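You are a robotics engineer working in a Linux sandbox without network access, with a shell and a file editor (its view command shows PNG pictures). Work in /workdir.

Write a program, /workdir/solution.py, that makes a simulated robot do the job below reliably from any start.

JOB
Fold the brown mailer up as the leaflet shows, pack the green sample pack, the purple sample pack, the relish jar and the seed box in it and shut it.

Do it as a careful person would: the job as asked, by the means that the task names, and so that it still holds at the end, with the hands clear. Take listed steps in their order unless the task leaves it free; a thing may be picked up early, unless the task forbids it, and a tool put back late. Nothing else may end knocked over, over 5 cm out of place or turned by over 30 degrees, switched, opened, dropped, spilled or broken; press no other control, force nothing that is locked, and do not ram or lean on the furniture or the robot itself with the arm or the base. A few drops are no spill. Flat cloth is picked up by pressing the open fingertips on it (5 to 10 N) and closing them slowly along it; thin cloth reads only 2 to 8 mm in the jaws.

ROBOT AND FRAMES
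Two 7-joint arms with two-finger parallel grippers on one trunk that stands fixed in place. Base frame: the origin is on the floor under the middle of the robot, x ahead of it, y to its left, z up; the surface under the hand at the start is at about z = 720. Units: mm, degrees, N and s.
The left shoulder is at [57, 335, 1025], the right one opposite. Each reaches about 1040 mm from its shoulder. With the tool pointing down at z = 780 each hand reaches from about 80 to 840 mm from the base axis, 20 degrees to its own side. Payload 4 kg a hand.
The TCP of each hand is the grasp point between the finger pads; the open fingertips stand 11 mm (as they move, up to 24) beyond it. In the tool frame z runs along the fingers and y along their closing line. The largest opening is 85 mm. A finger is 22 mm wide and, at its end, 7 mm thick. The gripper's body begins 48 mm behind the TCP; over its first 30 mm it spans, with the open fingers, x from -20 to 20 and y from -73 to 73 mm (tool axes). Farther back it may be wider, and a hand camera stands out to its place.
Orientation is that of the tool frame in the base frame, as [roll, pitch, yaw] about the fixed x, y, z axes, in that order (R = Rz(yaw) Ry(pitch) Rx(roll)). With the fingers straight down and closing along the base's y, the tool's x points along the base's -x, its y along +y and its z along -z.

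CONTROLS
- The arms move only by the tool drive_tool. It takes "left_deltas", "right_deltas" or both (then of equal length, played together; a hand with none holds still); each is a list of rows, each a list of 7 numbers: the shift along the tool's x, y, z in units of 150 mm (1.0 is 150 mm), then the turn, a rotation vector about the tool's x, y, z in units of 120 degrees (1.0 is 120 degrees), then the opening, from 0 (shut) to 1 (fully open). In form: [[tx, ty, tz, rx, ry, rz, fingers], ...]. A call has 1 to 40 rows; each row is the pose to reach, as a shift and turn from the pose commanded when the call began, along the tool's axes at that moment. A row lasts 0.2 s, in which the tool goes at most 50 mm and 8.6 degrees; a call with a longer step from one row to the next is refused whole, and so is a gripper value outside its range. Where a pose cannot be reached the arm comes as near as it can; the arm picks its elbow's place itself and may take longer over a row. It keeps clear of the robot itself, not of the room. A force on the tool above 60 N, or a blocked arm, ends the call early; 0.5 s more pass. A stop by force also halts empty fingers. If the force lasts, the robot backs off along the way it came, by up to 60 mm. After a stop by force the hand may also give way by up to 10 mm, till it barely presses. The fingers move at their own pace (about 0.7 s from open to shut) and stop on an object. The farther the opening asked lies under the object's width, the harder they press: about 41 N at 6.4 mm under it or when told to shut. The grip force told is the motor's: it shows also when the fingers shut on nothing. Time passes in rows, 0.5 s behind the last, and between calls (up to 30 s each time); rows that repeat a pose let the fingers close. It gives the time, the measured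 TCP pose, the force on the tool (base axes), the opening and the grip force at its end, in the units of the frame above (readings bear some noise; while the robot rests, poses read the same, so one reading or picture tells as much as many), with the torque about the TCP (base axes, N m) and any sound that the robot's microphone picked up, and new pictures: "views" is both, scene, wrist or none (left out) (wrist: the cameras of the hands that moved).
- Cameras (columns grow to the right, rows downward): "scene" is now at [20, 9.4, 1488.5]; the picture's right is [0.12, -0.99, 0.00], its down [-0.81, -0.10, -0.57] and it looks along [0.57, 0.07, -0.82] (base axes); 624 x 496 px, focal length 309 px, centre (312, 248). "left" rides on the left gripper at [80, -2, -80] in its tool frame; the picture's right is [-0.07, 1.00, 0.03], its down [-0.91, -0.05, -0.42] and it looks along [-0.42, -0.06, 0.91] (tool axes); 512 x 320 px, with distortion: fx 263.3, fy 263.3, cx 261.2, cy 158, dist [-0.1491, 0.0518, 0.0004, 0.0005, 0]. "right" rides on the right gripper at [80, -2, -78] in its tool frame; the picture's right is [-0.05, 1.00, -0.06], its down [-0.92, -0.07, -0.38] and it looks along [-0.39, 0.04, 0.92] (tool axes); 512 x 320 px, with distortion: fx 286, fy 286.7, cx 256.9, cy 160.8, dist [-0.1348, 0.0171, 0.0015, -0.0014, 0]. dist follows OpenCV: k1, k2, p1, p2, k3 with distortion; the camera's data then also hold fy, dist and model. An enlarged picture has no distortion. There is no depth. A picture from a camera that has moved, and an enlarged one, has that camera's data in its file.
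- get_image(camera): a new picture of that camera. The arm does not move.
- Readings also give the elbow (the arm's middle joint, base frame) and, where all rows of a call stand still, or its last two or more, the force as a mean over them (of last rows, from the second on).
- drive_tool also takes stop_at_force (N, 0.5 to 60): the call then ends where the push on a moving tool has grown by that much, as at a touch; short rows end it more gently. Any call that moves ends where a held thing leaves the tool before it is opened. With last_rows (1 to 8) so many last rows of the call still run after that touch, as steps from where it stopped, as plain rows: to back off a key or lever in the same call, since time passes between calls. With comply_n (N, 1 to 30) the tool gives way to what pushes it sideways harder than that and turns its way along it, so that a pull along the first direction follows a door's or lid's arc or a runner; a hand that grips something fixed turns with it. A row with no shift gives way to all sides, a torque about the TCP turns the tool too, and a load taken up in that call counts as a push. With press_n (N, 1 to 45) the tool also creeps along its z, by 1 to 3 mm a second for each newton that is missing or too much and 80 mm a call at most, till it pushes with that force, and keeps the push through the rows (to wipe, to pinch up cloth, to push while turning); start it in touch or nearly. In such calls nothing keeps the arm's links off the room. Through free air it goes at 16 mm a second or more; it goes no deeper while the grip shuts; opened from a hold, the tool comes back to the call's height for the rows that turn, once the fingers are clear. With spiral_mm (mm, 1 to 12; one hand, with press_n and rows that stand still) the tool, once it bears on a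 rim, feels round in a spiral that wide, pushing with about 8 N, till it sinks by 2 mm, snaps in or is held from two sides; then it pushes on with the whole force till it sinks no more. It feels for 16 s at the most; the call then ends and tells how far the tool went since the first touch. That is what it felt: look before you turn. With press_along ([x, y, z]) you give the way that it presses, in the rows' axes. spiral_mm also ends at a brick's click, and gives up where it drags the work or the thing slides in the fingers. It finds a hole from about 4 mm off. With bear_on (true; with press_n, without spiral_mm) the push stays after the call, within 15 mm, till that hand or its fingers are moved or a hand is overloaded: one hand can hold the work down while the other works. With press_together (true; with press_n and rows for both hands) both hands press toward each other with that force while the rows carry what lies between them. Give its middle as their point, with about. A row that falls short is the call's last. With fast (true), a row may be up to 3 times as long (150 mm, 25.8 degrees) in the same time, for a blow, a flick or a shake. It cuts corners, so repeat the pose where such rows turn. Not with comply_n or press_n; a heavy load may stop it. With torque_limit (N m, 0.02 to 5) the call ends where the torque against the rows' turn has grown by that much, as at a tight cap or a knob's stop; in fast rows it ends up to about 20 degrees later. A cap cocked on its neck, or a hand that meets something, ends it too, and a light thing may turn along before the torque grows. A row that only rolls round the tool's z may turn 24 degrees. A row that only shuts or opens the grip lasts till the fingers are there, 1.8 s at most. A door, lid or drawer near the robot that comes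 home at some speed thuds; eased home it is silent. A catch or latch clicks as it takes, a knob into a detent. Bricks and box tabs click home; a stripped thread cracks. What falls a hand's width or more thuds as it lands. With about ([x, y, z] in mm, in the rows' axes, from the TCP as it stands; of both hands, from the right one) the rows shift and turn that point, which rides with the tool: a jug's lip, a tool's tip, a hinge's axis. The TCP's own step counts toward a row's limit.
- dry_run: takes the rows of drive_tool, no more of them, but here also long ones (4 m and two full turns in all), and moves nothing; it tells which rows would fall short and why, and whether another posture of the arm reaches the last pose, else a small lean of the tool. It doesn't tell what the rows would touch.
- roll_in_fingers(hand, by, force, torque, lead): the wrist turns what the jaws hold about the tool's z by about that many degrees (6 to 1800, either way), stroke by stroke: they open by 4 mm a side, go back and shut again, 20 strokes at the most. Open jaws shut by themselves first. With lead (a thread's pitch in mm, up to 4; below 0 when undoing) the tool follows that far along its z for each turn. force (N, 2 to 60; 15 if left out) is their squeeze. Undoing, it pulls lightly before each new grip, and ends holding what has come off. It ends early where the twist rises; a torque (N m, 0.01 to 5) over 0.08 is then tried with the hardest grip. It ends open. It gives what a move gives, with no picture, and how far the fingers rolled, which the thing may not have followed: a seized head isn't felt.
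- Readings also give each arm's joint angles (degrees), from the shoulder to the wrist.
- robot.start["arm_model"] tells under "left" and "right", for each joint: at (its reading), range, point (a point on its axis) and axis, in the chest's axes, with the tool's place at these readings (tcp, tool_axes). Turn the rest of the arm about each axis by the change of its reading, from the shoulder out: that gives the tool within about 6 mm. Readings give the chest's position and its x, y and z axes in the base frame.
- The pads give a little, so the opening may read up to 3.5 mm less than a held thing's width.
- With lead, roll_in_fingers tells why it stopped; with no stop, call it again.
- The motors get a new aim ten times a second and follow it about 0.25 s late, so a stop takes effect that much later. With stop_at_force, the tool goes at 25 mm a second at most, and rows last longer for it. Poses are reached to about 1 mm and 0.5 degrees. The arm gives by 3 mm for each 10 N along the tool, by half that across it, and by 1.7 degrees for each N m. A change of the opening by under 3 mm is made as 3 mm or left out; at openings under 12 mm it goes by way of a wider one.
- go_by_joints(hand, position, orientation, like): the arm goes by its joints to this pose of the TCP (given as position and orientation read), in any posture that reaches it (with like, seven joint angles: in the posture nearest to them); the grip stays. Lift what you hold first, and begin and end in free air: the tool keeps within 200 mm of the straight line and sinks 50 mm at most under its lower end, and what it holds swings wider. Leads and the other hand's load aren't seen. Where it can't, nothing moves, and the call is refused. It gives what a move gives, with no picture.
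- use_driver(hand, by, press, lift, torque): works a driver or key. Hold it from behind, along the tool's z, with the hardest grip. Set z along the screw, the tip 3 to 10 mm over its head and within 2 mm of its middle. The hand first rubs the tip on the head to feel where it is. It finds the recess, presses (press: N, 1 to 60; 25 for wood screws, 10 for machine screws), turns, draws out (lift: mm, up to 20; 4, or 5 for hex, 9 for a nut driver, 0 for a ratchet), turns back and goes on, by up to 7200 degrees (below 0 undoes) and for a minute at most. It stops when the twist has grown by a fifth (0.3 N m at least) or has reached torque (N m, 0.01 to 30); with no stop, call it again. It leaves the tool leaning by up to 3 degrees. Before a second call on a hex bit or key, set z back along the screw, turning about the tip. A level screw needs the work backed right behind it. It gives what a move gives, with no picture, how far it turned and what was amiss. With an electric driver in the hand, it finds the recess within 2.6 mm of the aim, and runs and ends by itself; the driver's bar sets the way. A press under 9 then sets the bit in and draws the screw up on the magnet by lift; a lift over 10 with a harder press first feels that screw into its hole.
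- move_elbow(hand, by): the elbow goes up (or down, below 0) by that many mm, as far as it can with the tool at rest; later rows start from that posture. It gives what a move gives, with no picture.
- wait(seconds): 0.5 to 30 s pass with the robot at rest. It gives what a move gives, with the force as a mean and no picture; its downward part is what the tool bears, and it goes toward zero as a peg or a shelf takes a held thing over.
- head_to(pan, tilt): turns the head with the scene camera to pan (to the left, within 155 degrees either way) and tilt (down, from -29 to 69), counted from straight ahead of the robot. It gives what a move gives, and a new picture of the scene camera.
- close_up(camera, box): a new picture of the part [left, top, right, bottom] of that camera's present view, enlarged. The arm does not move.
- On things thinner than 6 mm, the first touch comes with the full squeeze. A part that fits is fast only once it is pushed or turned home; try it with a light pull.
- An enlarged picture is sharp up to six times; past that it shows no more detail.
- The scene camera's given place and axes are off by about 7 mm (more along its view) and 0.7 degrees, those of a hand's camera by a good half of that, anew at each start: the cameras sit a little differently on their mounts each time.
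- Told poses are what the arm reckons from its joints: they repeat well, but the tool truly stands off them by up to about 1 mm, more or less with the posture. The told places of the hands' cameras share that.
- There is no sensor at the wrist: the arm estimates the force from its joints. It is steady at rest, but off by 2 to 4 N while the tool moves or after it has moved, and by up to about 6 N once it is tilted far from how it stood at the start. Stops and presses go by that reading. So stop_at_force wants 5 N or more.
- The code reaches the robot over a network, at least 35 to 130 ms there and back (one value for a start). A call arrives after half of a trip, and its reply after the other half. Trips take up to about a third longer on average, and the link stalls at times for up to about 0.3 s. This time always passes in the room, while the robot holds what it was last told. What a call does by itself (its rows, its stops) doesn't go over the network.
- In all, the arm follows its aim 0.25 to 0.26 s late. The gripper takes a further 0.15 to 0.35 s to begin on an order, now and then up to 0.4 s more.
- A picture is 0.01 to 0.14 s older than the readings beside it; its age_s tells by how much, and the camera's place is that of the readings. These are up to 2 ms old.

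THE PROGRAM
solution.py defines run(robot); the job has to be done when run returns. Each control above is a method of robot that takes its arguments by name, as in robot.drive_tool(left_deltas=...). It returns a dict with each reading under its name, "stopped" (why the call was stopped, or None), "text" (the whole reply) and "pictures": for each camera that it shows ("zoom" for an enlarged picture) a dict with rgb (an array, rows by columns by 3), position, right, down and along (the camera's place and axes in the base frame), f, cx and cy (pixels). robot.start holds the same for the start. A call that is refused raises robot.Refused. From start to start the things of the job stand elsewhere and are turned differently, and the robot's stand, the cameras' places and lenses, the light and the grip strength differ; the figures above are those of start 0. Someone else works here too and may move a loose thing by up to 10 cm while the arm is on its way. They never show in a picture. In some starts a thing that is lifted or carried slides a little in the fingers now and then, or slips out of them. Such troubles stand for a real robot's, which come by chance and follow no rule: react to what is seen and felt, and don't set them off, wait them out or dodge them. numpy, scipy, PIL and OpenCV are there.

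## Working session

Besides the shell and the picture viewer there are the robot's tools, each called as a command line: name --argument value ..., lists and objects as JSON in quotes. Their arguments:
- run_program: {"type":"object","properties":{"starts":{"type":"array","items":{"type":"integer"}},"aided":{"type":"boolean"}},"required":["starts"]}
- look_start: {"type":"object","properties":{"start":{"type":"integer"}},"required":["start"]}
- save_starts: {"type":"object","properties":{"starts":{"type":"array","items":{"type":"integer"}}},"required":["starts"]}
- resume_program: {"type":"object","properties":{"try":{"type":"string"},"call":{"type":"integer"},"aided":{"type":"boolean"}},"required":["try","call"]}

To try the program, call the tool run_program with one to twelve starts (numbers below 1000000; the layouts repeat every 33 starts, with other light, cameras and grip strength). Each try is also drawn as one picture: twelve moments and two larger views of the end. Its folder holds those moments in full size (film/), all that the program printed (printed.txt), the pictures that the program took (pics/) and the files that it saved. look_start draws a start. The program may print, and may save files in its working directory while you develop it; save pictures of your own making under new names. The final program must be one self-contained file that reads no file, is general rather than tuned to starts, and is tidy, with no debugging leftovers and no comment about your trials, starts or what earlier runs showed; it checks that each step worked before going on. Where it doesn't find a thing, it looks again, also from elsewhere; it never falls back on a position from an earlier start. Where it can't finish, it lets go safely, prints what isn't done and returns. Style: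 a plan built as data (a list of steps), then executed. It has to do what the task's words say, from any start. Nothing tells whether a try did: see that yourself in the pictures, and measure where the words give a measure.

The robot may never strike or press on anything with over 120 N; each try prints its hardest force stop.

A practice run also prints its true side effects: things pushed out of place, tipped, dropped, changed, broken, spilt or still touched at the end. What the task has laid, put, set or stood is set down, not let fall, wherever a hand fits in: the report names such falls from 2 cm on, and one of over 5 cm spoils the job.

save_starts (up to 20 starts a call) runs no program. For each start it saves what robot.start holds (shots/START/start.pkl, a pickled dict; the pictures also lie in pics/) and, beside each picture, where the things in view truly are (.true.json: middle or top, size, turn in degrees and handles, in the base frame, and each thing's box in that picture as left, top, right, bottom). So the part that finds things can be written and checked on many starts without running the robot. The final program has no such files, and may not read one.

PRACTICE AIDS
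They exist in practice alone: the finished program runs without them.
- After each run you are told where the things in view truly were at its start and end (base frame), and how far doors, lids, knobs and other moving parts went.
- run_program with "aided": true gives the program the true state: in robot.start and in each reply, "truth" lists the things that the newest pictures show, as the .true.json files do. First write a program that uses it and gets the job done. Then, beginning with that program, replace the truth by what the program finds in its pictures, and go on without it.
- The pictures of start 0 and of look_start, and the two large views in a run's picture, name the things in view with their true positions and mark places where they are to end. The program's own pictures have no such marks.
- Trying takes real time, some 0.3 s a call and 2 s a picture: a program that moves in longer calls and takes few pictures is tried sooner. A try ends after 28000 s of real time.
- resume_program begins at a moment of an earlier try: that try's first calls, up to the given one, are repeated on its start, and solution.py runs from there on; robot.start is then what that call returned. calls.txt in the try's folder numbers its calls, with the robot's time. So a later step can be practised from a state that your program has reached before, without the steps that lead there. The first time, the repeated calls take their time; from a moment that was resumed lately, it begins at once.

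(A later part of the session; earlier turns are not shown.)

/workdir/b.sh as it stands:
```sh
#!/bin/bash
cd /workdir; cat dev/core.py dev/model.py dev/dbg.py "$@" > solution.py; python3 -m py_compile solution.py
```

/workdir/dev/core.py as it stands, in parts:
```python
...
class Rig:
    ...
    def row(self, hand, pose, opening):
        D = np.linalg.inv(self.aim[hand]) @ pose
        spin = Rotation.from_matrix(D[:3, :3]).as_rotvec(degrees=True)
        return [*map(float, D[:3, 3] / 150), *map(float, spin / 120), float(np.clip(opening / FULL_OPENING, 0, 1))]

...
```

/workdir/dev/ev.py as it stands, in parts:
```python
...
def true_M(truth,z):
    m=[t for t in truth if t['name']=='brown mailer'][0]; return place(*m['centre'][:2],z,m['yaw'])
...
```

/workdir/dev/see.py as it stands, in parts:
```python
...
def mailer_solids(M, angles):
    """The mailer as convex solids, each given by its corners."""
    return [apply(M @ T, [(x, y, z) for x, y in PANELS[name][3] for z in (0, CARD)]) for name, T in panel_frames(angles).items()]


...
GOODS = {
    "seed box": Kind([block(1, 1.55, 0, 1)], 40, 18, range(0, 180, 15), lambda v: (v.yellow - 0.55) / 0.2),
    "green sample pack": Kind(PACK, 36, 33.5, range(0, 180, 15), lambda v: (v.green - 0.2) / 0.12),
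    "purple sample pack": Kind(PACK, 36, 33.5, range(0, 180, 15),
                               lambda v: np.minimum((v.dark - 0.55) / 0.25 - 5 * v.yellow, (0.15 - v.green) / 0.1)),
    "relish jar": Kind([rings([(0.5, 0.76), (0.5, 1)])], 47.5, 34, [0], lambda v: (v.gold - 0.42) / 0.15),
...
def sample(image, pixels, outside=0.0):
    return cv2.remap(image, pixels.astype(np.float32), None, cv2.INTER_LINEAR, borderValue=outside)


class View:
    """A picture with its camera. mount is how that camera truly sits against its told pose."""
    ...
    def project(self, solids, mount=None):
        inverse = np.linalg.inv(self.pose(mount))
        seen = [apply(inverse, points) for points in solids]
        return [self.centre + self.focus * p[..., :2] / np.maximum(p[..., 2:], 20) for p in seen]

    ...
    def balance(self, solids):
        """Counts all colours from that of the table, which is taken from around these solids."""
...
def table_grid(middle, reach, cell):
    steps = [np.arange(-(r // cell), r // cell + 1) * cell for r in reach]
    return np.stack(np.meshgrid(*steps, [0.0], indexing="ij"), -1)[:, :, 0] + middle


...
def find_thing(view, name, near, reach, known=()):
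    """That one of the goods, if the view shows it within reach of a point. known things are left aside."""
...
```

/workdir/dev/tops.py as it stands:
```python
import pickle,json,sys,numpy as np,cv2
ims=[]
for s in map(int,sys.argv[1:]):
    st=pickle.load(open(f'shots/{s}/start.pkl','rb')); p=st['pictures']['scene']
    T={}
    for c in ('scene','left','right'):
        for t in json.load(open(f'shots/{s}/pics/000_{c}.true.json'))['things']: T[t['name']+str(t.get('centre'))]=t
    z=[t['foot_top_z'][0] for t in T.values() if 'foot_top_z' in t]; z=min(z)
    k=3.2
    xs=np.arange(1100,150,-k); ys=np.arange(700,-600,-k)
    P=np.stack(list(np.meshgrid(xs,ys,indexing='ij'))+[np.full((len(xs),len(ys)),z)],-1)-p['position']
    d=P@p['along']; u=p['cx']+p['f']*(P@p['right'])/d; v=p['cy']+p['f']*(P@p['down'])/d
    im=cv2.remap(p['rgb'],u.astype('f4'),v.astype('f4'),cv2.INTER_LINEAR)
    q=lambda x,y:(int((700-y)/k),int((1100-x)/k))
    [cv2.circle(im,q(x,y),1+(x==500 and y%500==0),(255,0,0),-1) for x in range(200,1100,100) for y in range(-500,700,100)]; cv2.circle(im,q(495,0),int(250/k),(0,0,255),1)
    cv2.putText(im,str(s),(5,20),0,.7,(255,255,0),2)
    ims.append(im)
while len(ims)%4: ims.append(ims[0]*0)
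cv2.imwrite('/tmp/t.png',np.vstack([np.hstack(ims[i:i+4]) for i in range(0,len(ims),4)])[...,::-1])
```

View /workdir/runs/034_start101/film.png

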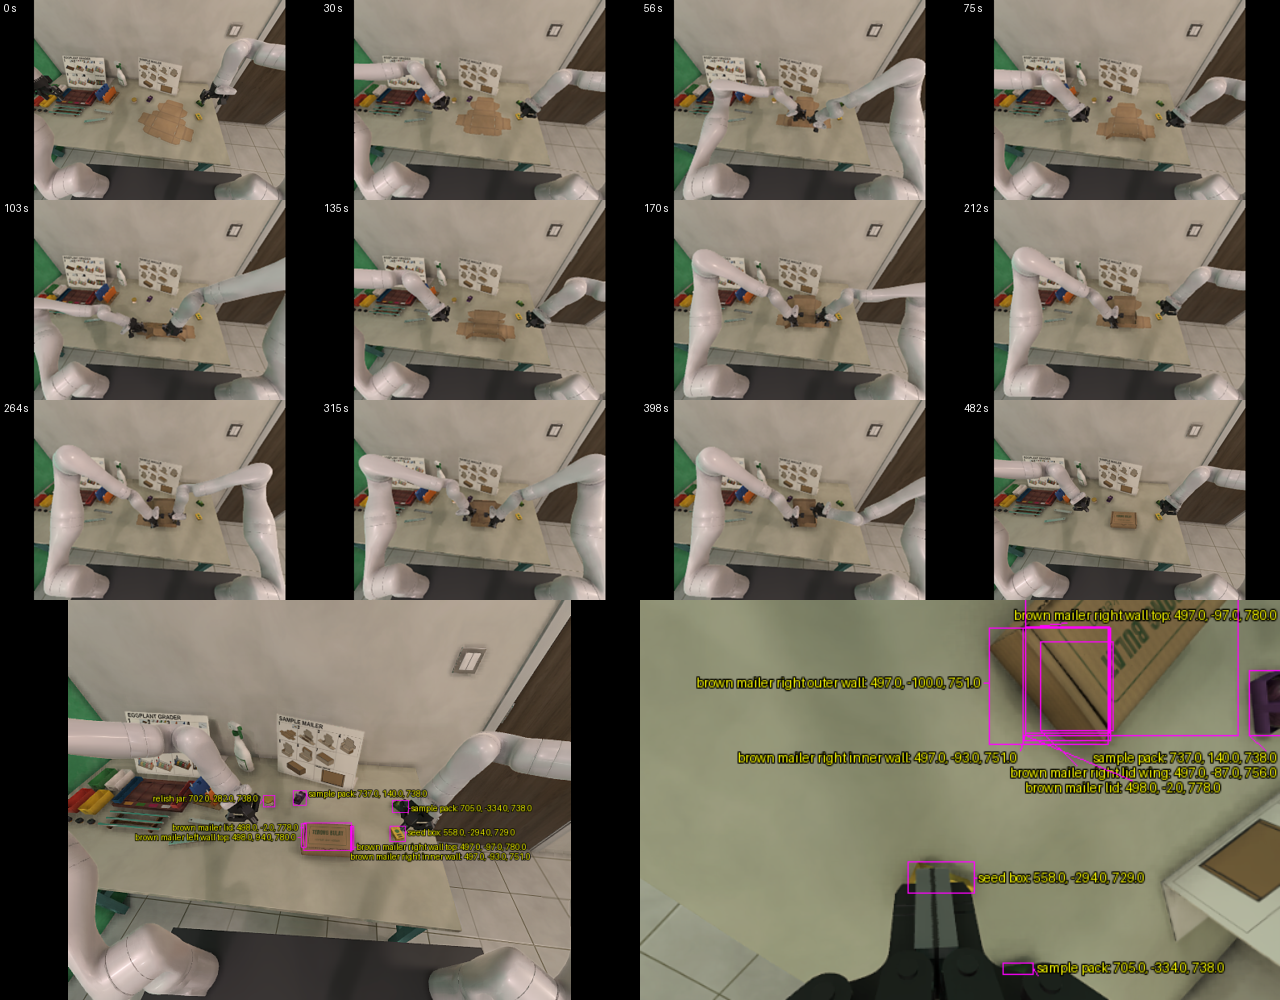

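```bash
cd /workdir && ls runs/003_start0 runs/003_start0/pics; ls /workdir /tmp/*.png | head -60; python3 - <<'E'
import pickle,sys
sys.path.insert(0,'/workdir')
D=pickle.load(open('runs/035_start7/data.pkl','rb'))
print([(d['tag'],d['cam']) for d in D])
E
```

```text
runs/003_start0:
blank.png
blankL.png
calls.txt
film
film.png
green.png
jar.png
leaf.png
leaf1.png
leaf2.png
leaf3.png
leaf4.png
pics
printed.txt
purple.png
solution.py

runs/003_start0/pics:
000_left.json
000_left.png
000_right.json
000_right.png
000_scene.json
000_scene.png
001_zoom.json
001_zoom.png
002_zoom.json
002_zoom.png
003_zoom.json
003_zoom.png
004_zoom.json
004_zoom.png
005_zoom.json
005_zoom.png
006_zoom.json
006_zoom.png
007_zoom.json
007_zoom.png
008_zoom.json
008_zoom.png
009_zoom.json
009_zoom.png
010_zoom.json
010_zoom.png
/tmp/bl.png
/tmp/g0.png
/tmp/g1.png
/tmp/g2.png
/tmp/leaf.png
/tmp/leaf0.png
/tmp/m.png
/tmp/oth.png
/tmp/t.png
/tmp/t1.png

/workdir:
__pycache__
b.sh
dev
l.sh
p.sh
pics
runs
shots
solution.py
start0
[('base', 'scene'), ('all', 'scene'), ('blank', 'scene'), ('item0', 'scene'), ('item1', 'scene'), ('item2', 'scene'), ('item3', 'scene'), ('cal0', 'left'), ('cal0', 'right'), ('cal1', 'left'), ('cal1', 'right'), ('near0', 'left'), ('held0', 'left'), ('near1', 'right'), ('held1', 'right'), ('near2', 'left'), ('held2', 'left'), ('near3', 'right'), ('held3', 'right')]
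```

View /workdir/runs/003_start0/leaf.png

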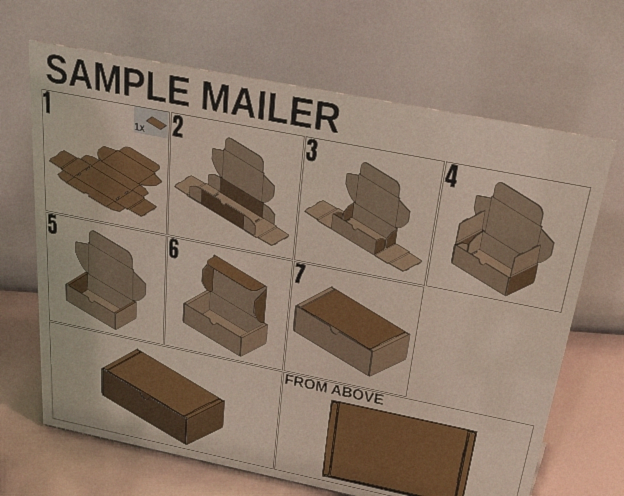

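View /tmp/leaf.png

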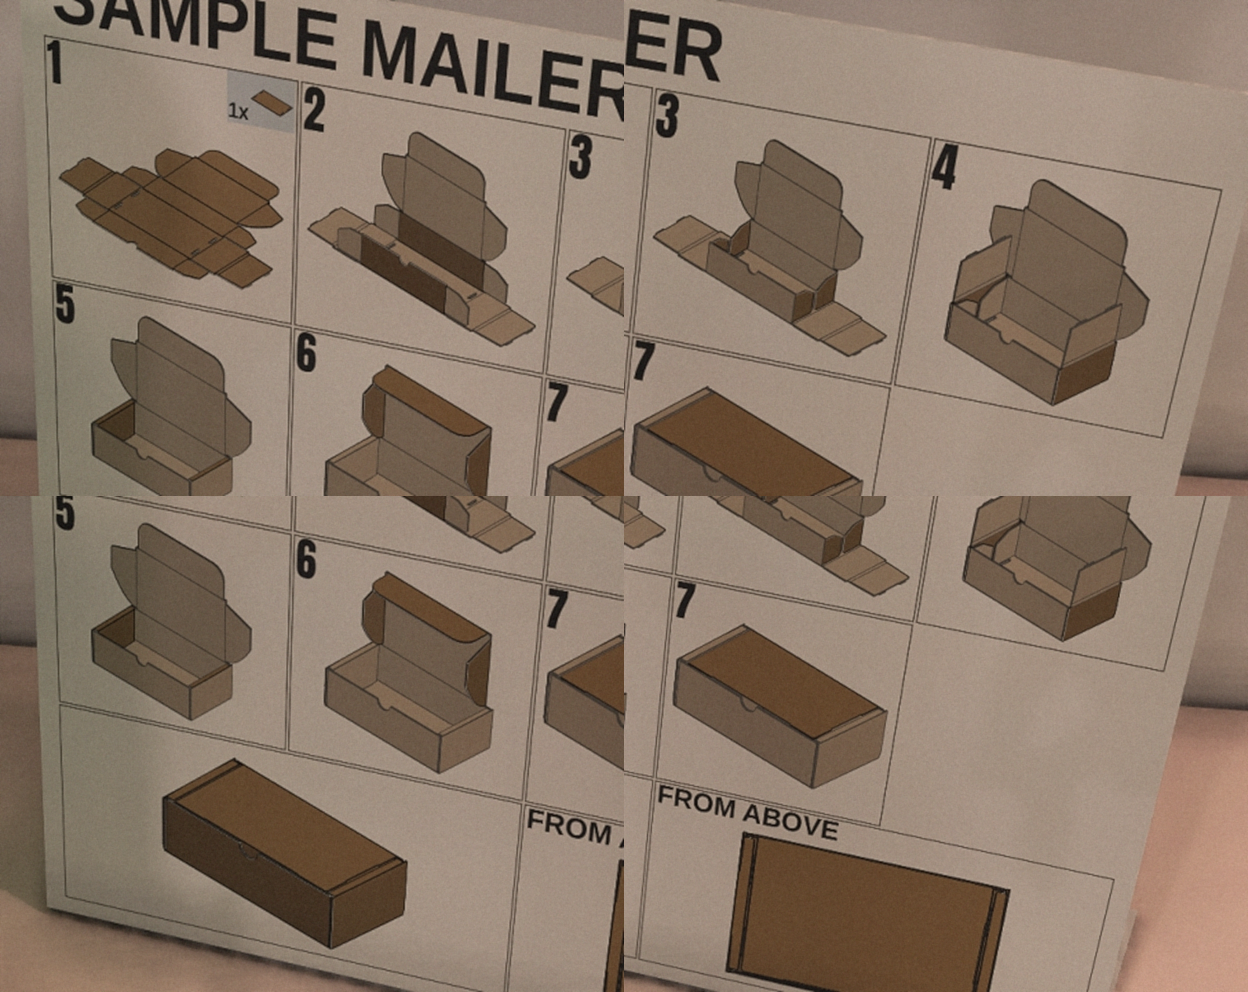

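```bash
cd /workdir; ls runs/02[2-9]*/s[0-9]*.png runs/03[0-4]*/s[0-9]*.png | tr '\n' ' '; cat dev/mont.py
```

```text
runs/023_start2/s01_a.png runs/023_start2/s02_b.png runs/024_start2/s01_a.png runs/024_start2/s02_b.png runs/024_start2/s03_c.png runs/024_start2/s04_d.png runs/025_start2/s01_w.png runs/025_start2/s02_c.png runs/025_start2/s03_w.png runs/025_start2/s04_d.png runs/026_start2/s01_w.png runs/026_start2/s02_c.png runs/026_start2/s03_w.png runs/026_start2/s04_d.png runs/027_start2/s01_w.png runs/027_start2/s02_c.png runs/027_start2/s03_w.png runs/027_start2/s04_d.png runs/028_start2/s01_w.png runs/028_start2/s02_c.png runs/028_start2/s03_w.png runs/028_start2/s04_d.png runs/029_start2/s01_c.png runs/029_start2/s02_d.png runs/030_start2/s01_a.png runs/030_start2/s02_shut.png runs/030_start2/s03_b.png runs/031_start2/s01_a.png runs/031_start2/s02_shut.png runs/031_start2/s03_b.png runs/032_start2/s01_shut.png runs/032_start2/s02_b.png runs/033_start2/s01_shut.png runs/033_start2/s02_b.png runs/034_start101/s01_shut.png runs/034_start101/s02_b.png runs/034_start134/s01_shut.png runs/034_start134/s02_b.png runs/034_start35/s01_shut.png runs/034_start35/s02_b.png runs/034_start68/s01_shut.png runs/034_start68/s02_b.png import sys,glob,os
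from PIL import Image,ImageDraw
d=sys.argv[1] if len(sys.argv)>1 and sys.argv[1]!='-' else sorted(glob.glob('/workdir/runs/*'),key=os.path.getmtime)[-1]
pat=sys.argv[2] if len(sys.argv)>2 else 's[0-9]*.png'
cols=int(sys.argv[3]) if len(sys.argv)>3 else 3
W=int(sys.argv[4]) if len(sys.argv)>4 else 480
fs=sorted(glob.glob(d+'/'+pat))
H=int(W*496/624)
cols=min(cols,len(fs))
o=Image.new('RGB',(cols*W,-(-len(fs)//cols)*H))
for i,f in enumerate(fs):
    m=Image.open(f).convert('RGB'); k=min(W/m.width,H/m.height); m=m.resize((int(m.width*k),int(m.height*k)),Image.LANCZOS)
    m=m.point(lambda v:int(255*(v/255)**0.75))
    ImageDraw.Draw(m).text((3,3),os.path.basename(f),fill=(255,255,0))
    o.paste(m,((i%cols)*W,(i//cols)*H))
o.save('/tmp/m.png'); print(d,len(fs))
```

```bash
cd /workdir && mkdir -p /tmp/mm && rm -f /tmp/mm/* && cp runs/024_start2/s0[1-4]*.png /tmp/mm/ && cp runs/029_start2/s01_c.png /tmp/mm/s05.png && cp runs/029_start2/s02_d.png /tmp/mm/s06.png && python3 dev/mont.py /tmp/mm 's*.png' 3 624
```

```text
/tmp/mm 6
```

View /tmp/m.png

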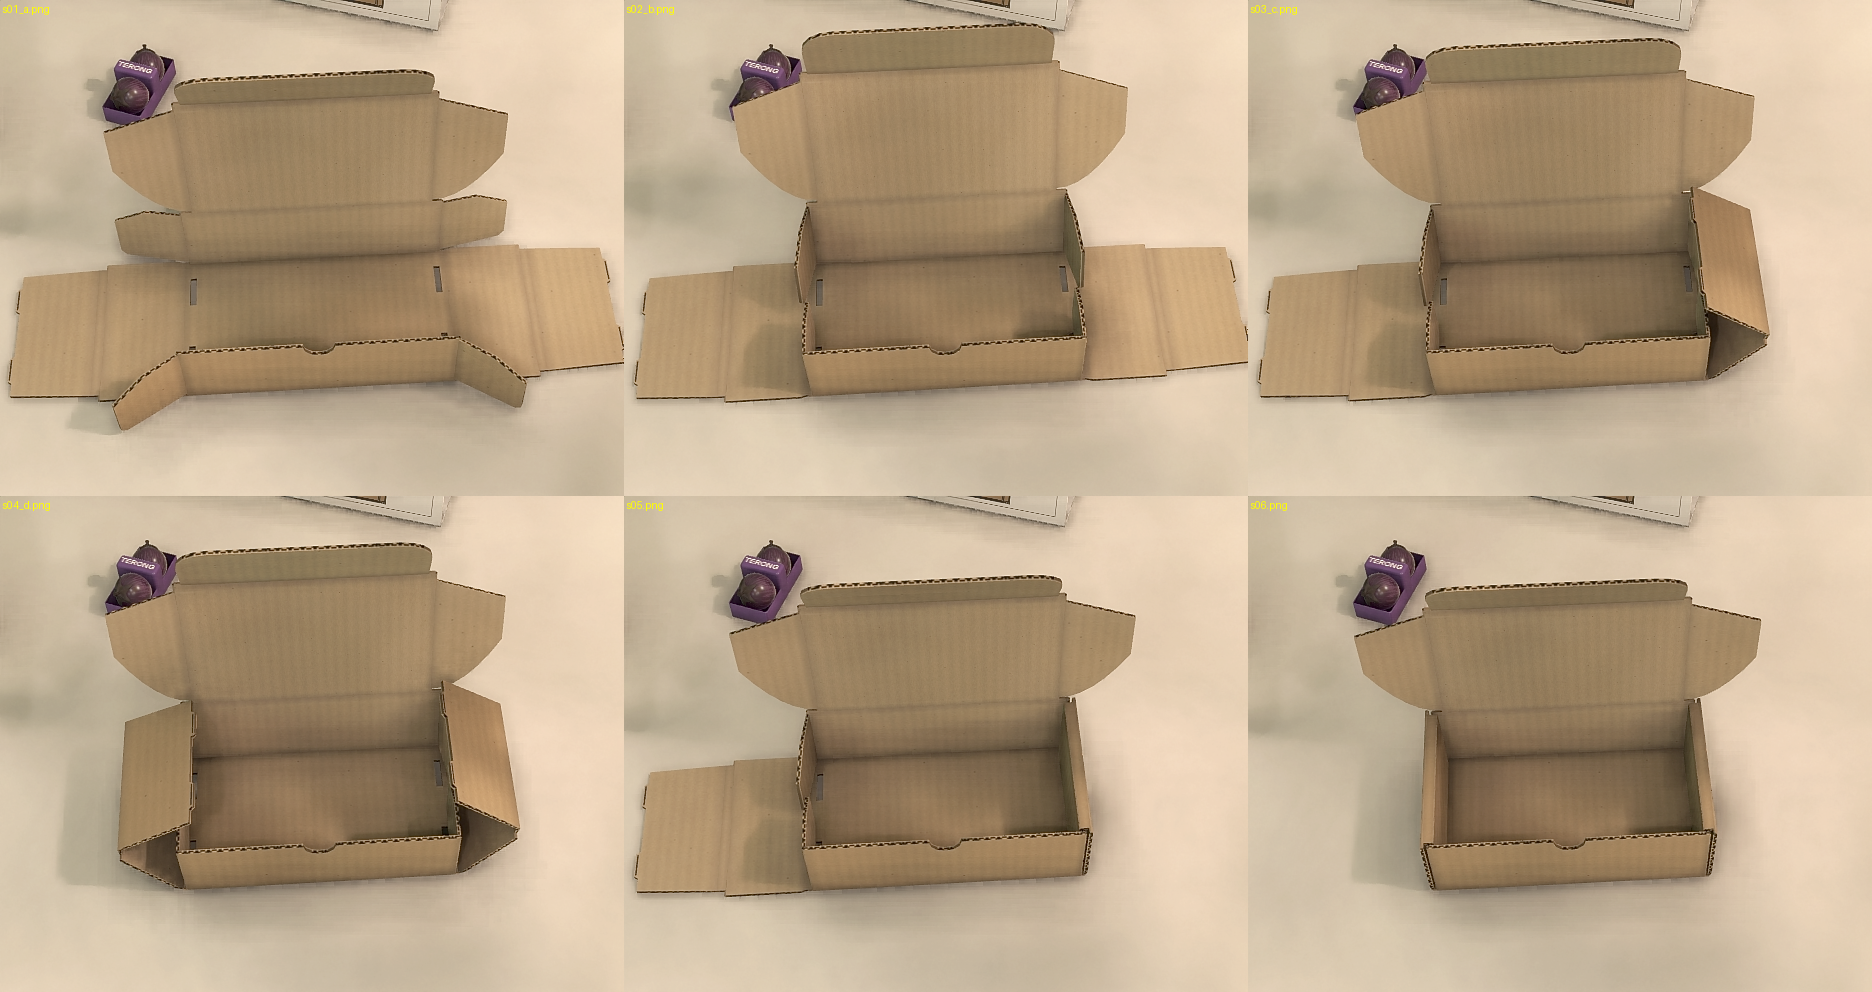

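```bash
cd /workdir && python3 - <<'E'
import json,numpy as np,pickle,cv2
for s in range(33):
    T={}
    for c in ('scene','left','right'):
        for t in json.load(open(f'shots/{s}/pics/000_{c}.true.json'))['things']:
            T[(t['name'],tuple(t.get('centre',[0])))]=t
    names=set(k[0] for k in T if not k[0].startswith('brown'))
    if s==0: print(names)
ims=[]
for s in (7,20):
    D=pickle.load(open(f'runs/035_start{s}/data.pkl','rb'))
    ims.append(np.hstack([cv2.resize(d['pic']['rgb'],(384,240)) for d in D if d['tag'].startswith('held')][:4]))
    print([ (d['tag'],np.median(d['pic']['rgb'].reshape(-1,3),0).astype(int).tolist()) for d in D if d['cam']=='left'])
    print([ (d['tag'],np.median(d['pic']['rgb'].reshape(-1,3),0).astype(int).tolist()) for d in D if d['cam']=='scene'])
cv2.imwrite('/tmp/m.png',np.vstack(ims)[...,::-1])
E
python3 dev/tops.py 1 3 5 6 9 31
```

```text
{'sample pack', 'seed box', 'relish jar'}
[('cal0', [154, 135, 100]), ('cal1', [152, 132, 88]), ('near0', [164, 150, 117]), ('held0', [159, 144, 112]), ('near2', [147, 132, 103]), ('held2', [150, 137, 104])]
[('base', [200, 187, 145]), ('all', [186, 168, 126]), ('blank', [197, 173, 130]), ('item0', [184, 162, 120]), ('item1', [207, 178, 134]), ('item2', [190, 166, 124]), ('item3', [209, 178, 135])]
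[('cal0', [124, 100, 77]), ('cal1', [108, 89, 68]), ('near1', [114, 107, 92]), ('held1', [130, 121, 105]), ('near2', [145, 137, 117]), ('held2', [154, 145, 124])]
[('base', [150, 149, 139]), ('all', [145, 143, 127]), ('blank', [173, 166, 144]), ('item0', [166, 157, 138]), ('item1', [144, 139, 123]), ('item2', [158, 154, 134]), ('item3', [175, 165, 142])]
```

View /tmp/m.png

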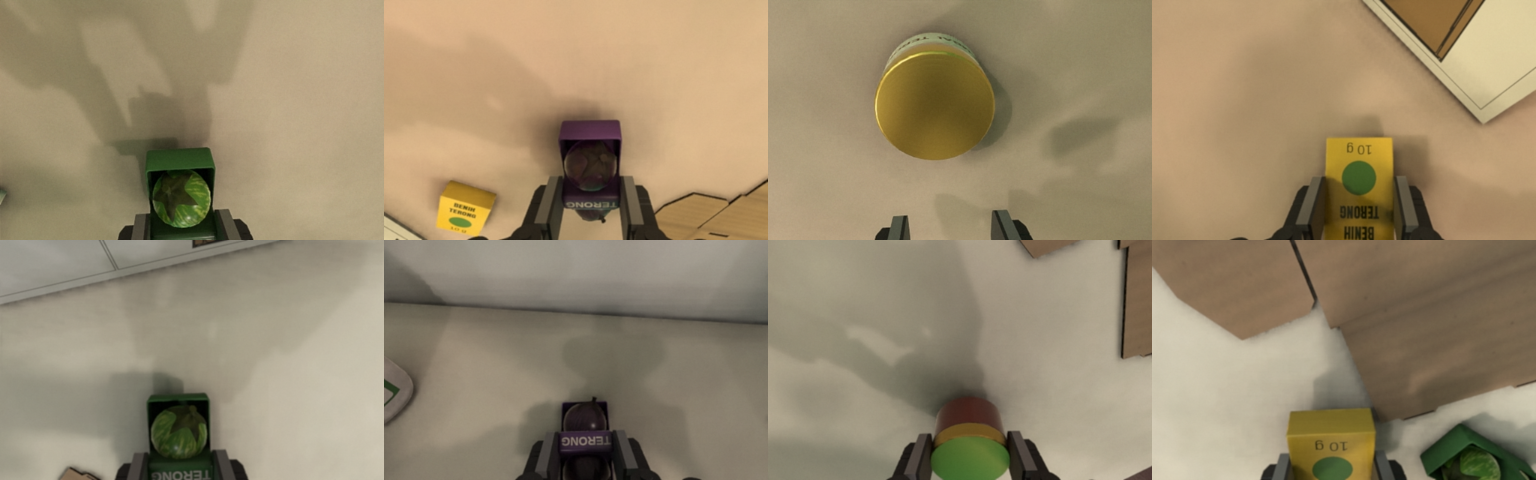

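View /tmp/t.png

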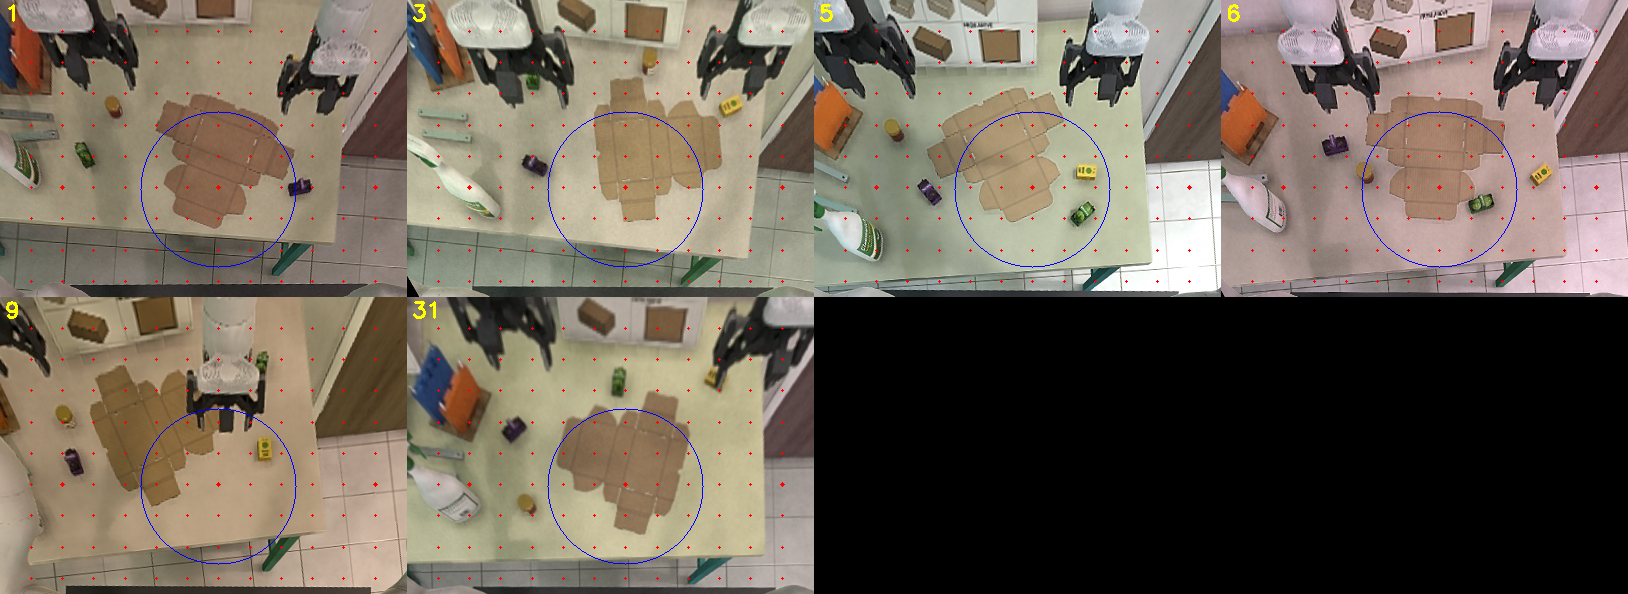

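```bash
cd /workdir && ./b.sh dev/see.py dev/fold.py dev/lid.py && cat > /tmp/fm.py <<'E'
import sys; sys.path.insert(0,'/workdir/dev')
from ev import *
rows=[]
for s in (3,7,9,18,20,27):
    D=pickle.load(open(f'runs/035_start{s}/data.pkl','rb'))
    d=D[1]; M=true_M(d['truth'],720)
    v=View(d['pic'],'scene',np.zeros(6)).balance(mailer_solids(M,{}))
    grid=table_grid((620,0,720),(420,600),4)
    px=v.project([grid])[0]
    im=sample(d['pic']['rgb'],px)
    ch=np.dstack([v.dark,2*v.yellow,2*v.green])
    g=cv2.GaussianBlur(ch,(0,0),0.8)
    e=np.sqrt((cv2.Sobel(g,-1,1,0)**2+cv2.Sobel(g,-1,0,1)**2).sum(-1))/8
    e=sample(cv2.dilate(e,np.ones((3,3))),px,1)
    E=cv2.applyColorMap(np.clip(e/0.06*255,0,255).astype('u1'),cv2.COLORMAP_JET)[...,::-1]
    rows.append(np.vstack([im[::-1,::-1],E[::-1,::-1]]))
cv2.imwrite('/tmp/m.png',np.hstack(rows)[...,::-1])
E
python3 /tmp/fm.py
```

```text
(no output)
```

View /tmp/m.png

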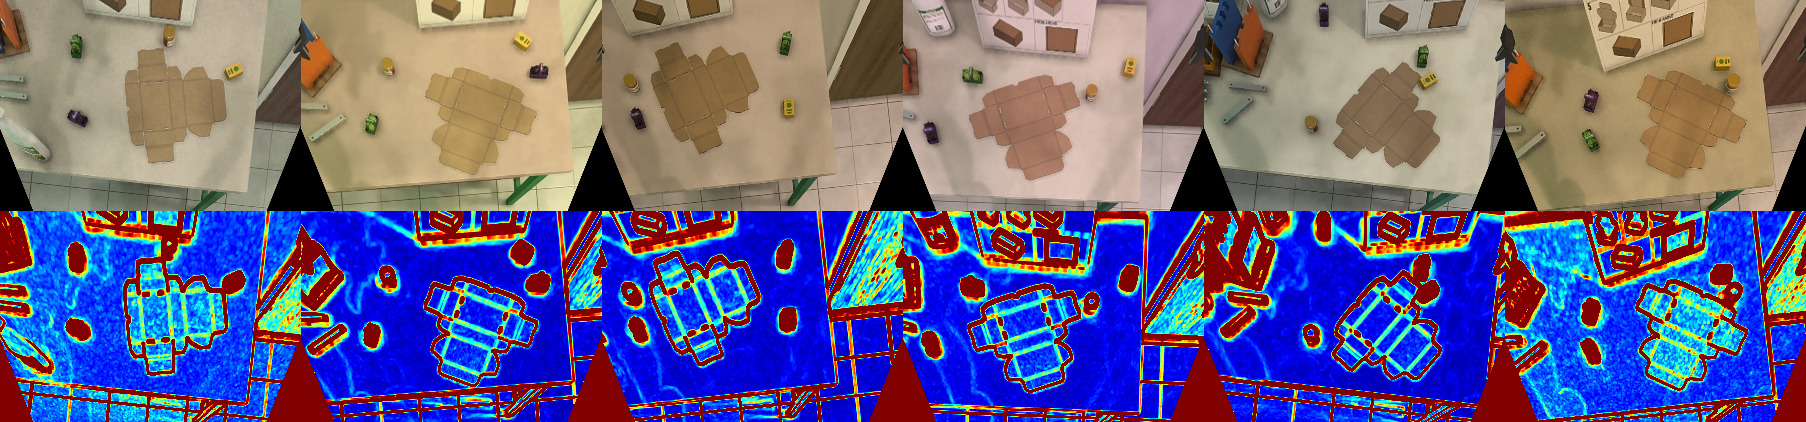

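```bash
cd /workdir && cut -c1-420 runs/035_start18/log.txt; python3 - <<'E'
import pickle,numpy as np
st=pickle.load(open('shots/2/start.pkl','rb'))
print(st['arm_model']['right']['range'], list(st.keys()))
D=pickle.load(open('runs/035_start7/data.pkl','rb'))
for d in D[:4]: print(d['tag'],{k:(np.round(v,3).tolist() if not isinstance(v,str) else v) for k,v in d['pic'].items() if k!='rgb'})
print([t for t in D[0]['truth'] if t['name'] in('seed box','brown mailer lid','brown mailer')])
import glob
print([s for s in range(33) if 'dist' in pickle.load(open(f'shots/{s}/start.pkl','rb'))['pictures']['scene']])
print(np.round([[*pickle.load(open(f'shots/{s}/start.pkl','rb'))[h+'_position']] for s in range(33) for h in ('left','right')]).reshape(33,6).T.astype(int)[:, :33].min(1),np.round([[*pickle.load(open(f'shots/{s}/start.pkl','rb'))[h+'_position']] for s in range(33) for h in ('left','right')]).reshape(33,6).T.astype(int).max(1))
E
grep -h STOP runs/0[23]*/log.txt | sed 's/STOP [0-9.]* //; s/row [0-9]*/row N/' | cut -c1-200 | sort | uniq -c | sort -rn | head
```

```text
left [-62.8, 22.8, -88.1, 92.7, 23.0, 86.8, 83.6] [121.9, 475.2, 1415.0] 5.5
right [-63.1, 22.9, -88.3, 92.9, 22.9, 86.7, 83.6] [121.0, -476.0, 1414.9] 9.3
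STOP 17.9 stopped in row 15 (left hand): the force on the tool changed by as much as was asked; the commanded pose now lies on the row's line, as far along as the tool got
table 719.8382323260719 720.0 [ 0.2 -1.4  1.5]
sample pack [38.0, 76.0, 32.0] left 90 14 ease28 36.3 6.5 [ 1.  0. 15.] 0 [-0.3 -1.3  1.1] [43.7, 51.7, 78.7, 67.8]
sample pack [38.0, 76.0, 32.0] left -90 14 ease47 36.3 6.3 [ 1. -1. 14.] 0 [-0.5 -1.4 -0.3] [81.5, 21.8, 64.2, -11.4]
STOP 67.6 ['right hand out of reach, approached as far as the arm can: row 10 (row 10: joint 6 at its end (1 is at the shoulder); short by 24.0 mm and 5.0 degrees)']
relish jar [44.0, 44.0, 35.0] right 90 14 ease3 43.6 17.2 [ 0. -1. 16.] 0 [-0.5 -1.9 -0.8] [33.0, 18.0, 89.4, 10.2]
STOP 83.0 ['right hand out of reach, approached as far as the arm can: row 2 (row 2: joint 4, 6 at its end (1 is at the shoulder); short by 12.0 mm and 2.0 degrees)']
seed box [40.0, 62.0, 19.0] right -90 -10 ease52 39.6 11.0 [ 0.  0. 15.] 0 [-0.7 -2.2 -0.9] [55.0, -88.2, 83.9, 16.2]
[[-175.0, 175.0], [-126.0, 126.0], [-175.0, 175.0], [2.0, 145.0], [-175.0, 175.0], [-117.0, 117.0], [-175.0, 175.0]] ['stopped', 'text', 'time', 'left_position', 'left_orientation', 'left_ft_force', 'left_torque', 'left_opening', 'left_finger_force', 'left_joint angles', 'left_elbow', 'right_position', 'right_orientation', 'right_ft_force', 'right_torque', 'right_opening', 'right_finger_force', 'right_joint angles', 'right_elbow', 'chest position', 'chest axes', 'head pan, tilt', 'pictures', 'arm_model']
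base {'position': [24.1, 0.1, 1492.8], 'right': [0.0, -1.0, 0.0], 'down': [-0.788, -0.0, -0.615], 'along': [0.615, 0.0, -0.788], 'f': 261.7, 'cx': 312.0, 'cy': 248.0, 'age_s': 0.049}
all {'position': [24.1, 0.1, 1492.8], 'right': [0.0, -1.0, 0.0], 'down': [-0.788, -0.0, -0.615], 'along': [0.615, 0.0, -0.788], 'f': 478.9, 'cx': 312.9, 'cy': 240.7, 'age_s': 0.026}
blank {'position': [24.1, 0.1, 1492.8], 'right': [0.0, -1.0, 0.0], 'down': [-0.788, -0.0, -0.615], 'along': [0.615, 0.0, -0.788], 'f': 1040.1, 'cx': 186.8, 'cy': 178.4, 'age_s': 0.026}
item0 {'position': [24.1, 0.1, 1492.8], 'right': [0.0, -1.0, 0.0], 'down': [-0.788, -0.0, -0.615], 'along': [0.615, 0.0, -0.788], 'f': 1774.9, 'cx': 963.1, 'cy': 115.7, 'age_s': 0.026}
[{'name': 'brown mailer', 'centre': [622.0, -114.0, 727.0], 'size': [196.0, 113.0, 3.0], 'yaw': 70.0, 'tilt': 0, 'foot_top_z': [725.0, 728.0]}, {'name': 'seed box', 'centre': [865.0, -277.0, 734.0], 'size': [39.0, 60.0, 17.0], 'yaw': 146.0, 'tilt': 0, 'foot_top_z': [725.0, 742.0]}]
[]
[ 375   27  949  394 -665  957] [ 585  651 1068  575  -11 1064]
     12 stopped in row N (right hand): the held thing left the tool; the commanded pose is now the measured one
     10 stopped in row N (right hand): the force on the tool changed by as much as was asked; the commanded pose now lies on the row's line, as far along as the tool got
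      7 stopped in row N (left hand): the held thing left the tool; the commanded pose is now the measured one
      2 stopped in row N (left hand): the force on the tool changed by as much as was asked; the commanded pose now lies on the row's line, as far along as the tool got
      1 stopped in row N (right hand): the force on the tool passed its limit at 68 N (the readings are from after the stop); the commanded pose is now the measured one
      1 ['right hand out of reach, approached as far as the arm can: row N (row 4: joint 4 at its end (1 is at the shoulder); short by 13.0 mm and 0.0 degrees)']
      1 ['right hand out of reach, approached as far as the arm can: row N (row 3: joint 6 at its end (1 is at the shoulder); short by 23.0 mm and 6.0 degrees)']
      1 ['right hand out of reach, approached as far as the arm can: row N (row 3: joint 4 at its end (1 is at the shoulder); short by 10.0 mm and 0.0 degrees)']
      1 ['right hand out of reach, approached as far as the arm can: row N (row 2: joint 4, 6 at its end (1 is at the shoulder); short by 12.0 mm and 2.0 degrees)']
      1 ['right hand out of reach, approached as far as the arm can: row N (row 1: joint 4 at its end (1 is at the shoulder); short by 8.0 mm and 3.0 degrees)']
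```

```bash
cd /workdir && cat > /tmp/it.py <<'E'
import sys; sys.path.insert(0,'/workdir/dev')
from ev import *
tiles=[]
for s in (3,7,9,18,20,27):
    D=pickle.load(open(f'runs/035_start{s}/data.pkl','rb'))
    d=D[1]; z=[t for t in d['truth'] if t['name']=='brown mailer'][0]['foot_top_z'][0]; M=true_M(d['truth'],z)
    v=View(d['pic'],'scene',np.zeros(6)).balance(mailer_solids(M,{}))
    known=[]; line=f'{s}: '; row=[]
    for n in GOODS:
        t=find_thing(v,n,(680,0,z),(330,500),known); known.append(t)
    for t in known:
        f=find_thing(v,t.name,(680,0,z),(330,500),known)
        line+=f"{t.name[:4]} {t.match:.2f}/{t.on_edge:.2f} vs {f.match:.2f}/{f.on_edge:.2f} | "
        for q in (t,f):
            c=v.project([q.point+[0,0,15]])[0]
            row.append(cv2.resize(cv2.getRectSubPix(d['pic']['rgb'],(56,56),tuple(map(float,c))),(112,112)))
    print(line); tiles.append(np.hstack(row))
cv2.imwrite('/tmp/m.png',np.vstack(tiles)[...,::-1])
E
time python3 /tmp/it.py
```

```text
3: seed 0.65/1.00 vs 0.01/0.00 | gree 0.71/1.00 vs 0.18/0.15 | purp 0.82/1.00 vs 0.45/0.36 | reli 0.65/1.00 vs 0.07/0.07 | 
7: seed 0.62/0.57 vs 0.36/0.52 | gree 0.64/0.96 vs 0.09/0.05 | purp 0.72/0.96 vs 0.12/0.00 | reli 0.62/0.92 vs 0.33/0.46 | 
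9: seed 0.78/1.00 vs 0.07/0.00 | gree 0.66/0.94 vs 0.06/0.12 | purp 0.80/1.00 vs 0.11/0.09 | reli 0.83/1.00 vs 0.08/0.00 | 
18: seed 0.69/0.96 vs 0.00/0.00 | gree 0.56/0.90 vs 0.02/0.00 | purp 0.80/0.83 vs 0.47/0.39 | reli 0.47/0.42 vs 0.00/0.00 | 
20: seed 0.64/1.00 vs 0.35/0.33 | gree 0.54/0.58 vs 0.26/0.51 | purp 0.82/1.00 vs 0.43/0.40 | reli 0.60/0.96 vs 0.28/0.35 | 
27: seed 0.70/0.70 vs 0.30/0.28 | gree 0.81/0.96 vs 0.04/0.00 | purp 0.87/0.96 vs 0.35/0.36 | reli 0.86/1.00 vs 0.31/0.38 | 
real	0m3.712s
user	0m3.523s
sys	0m0.303s
```

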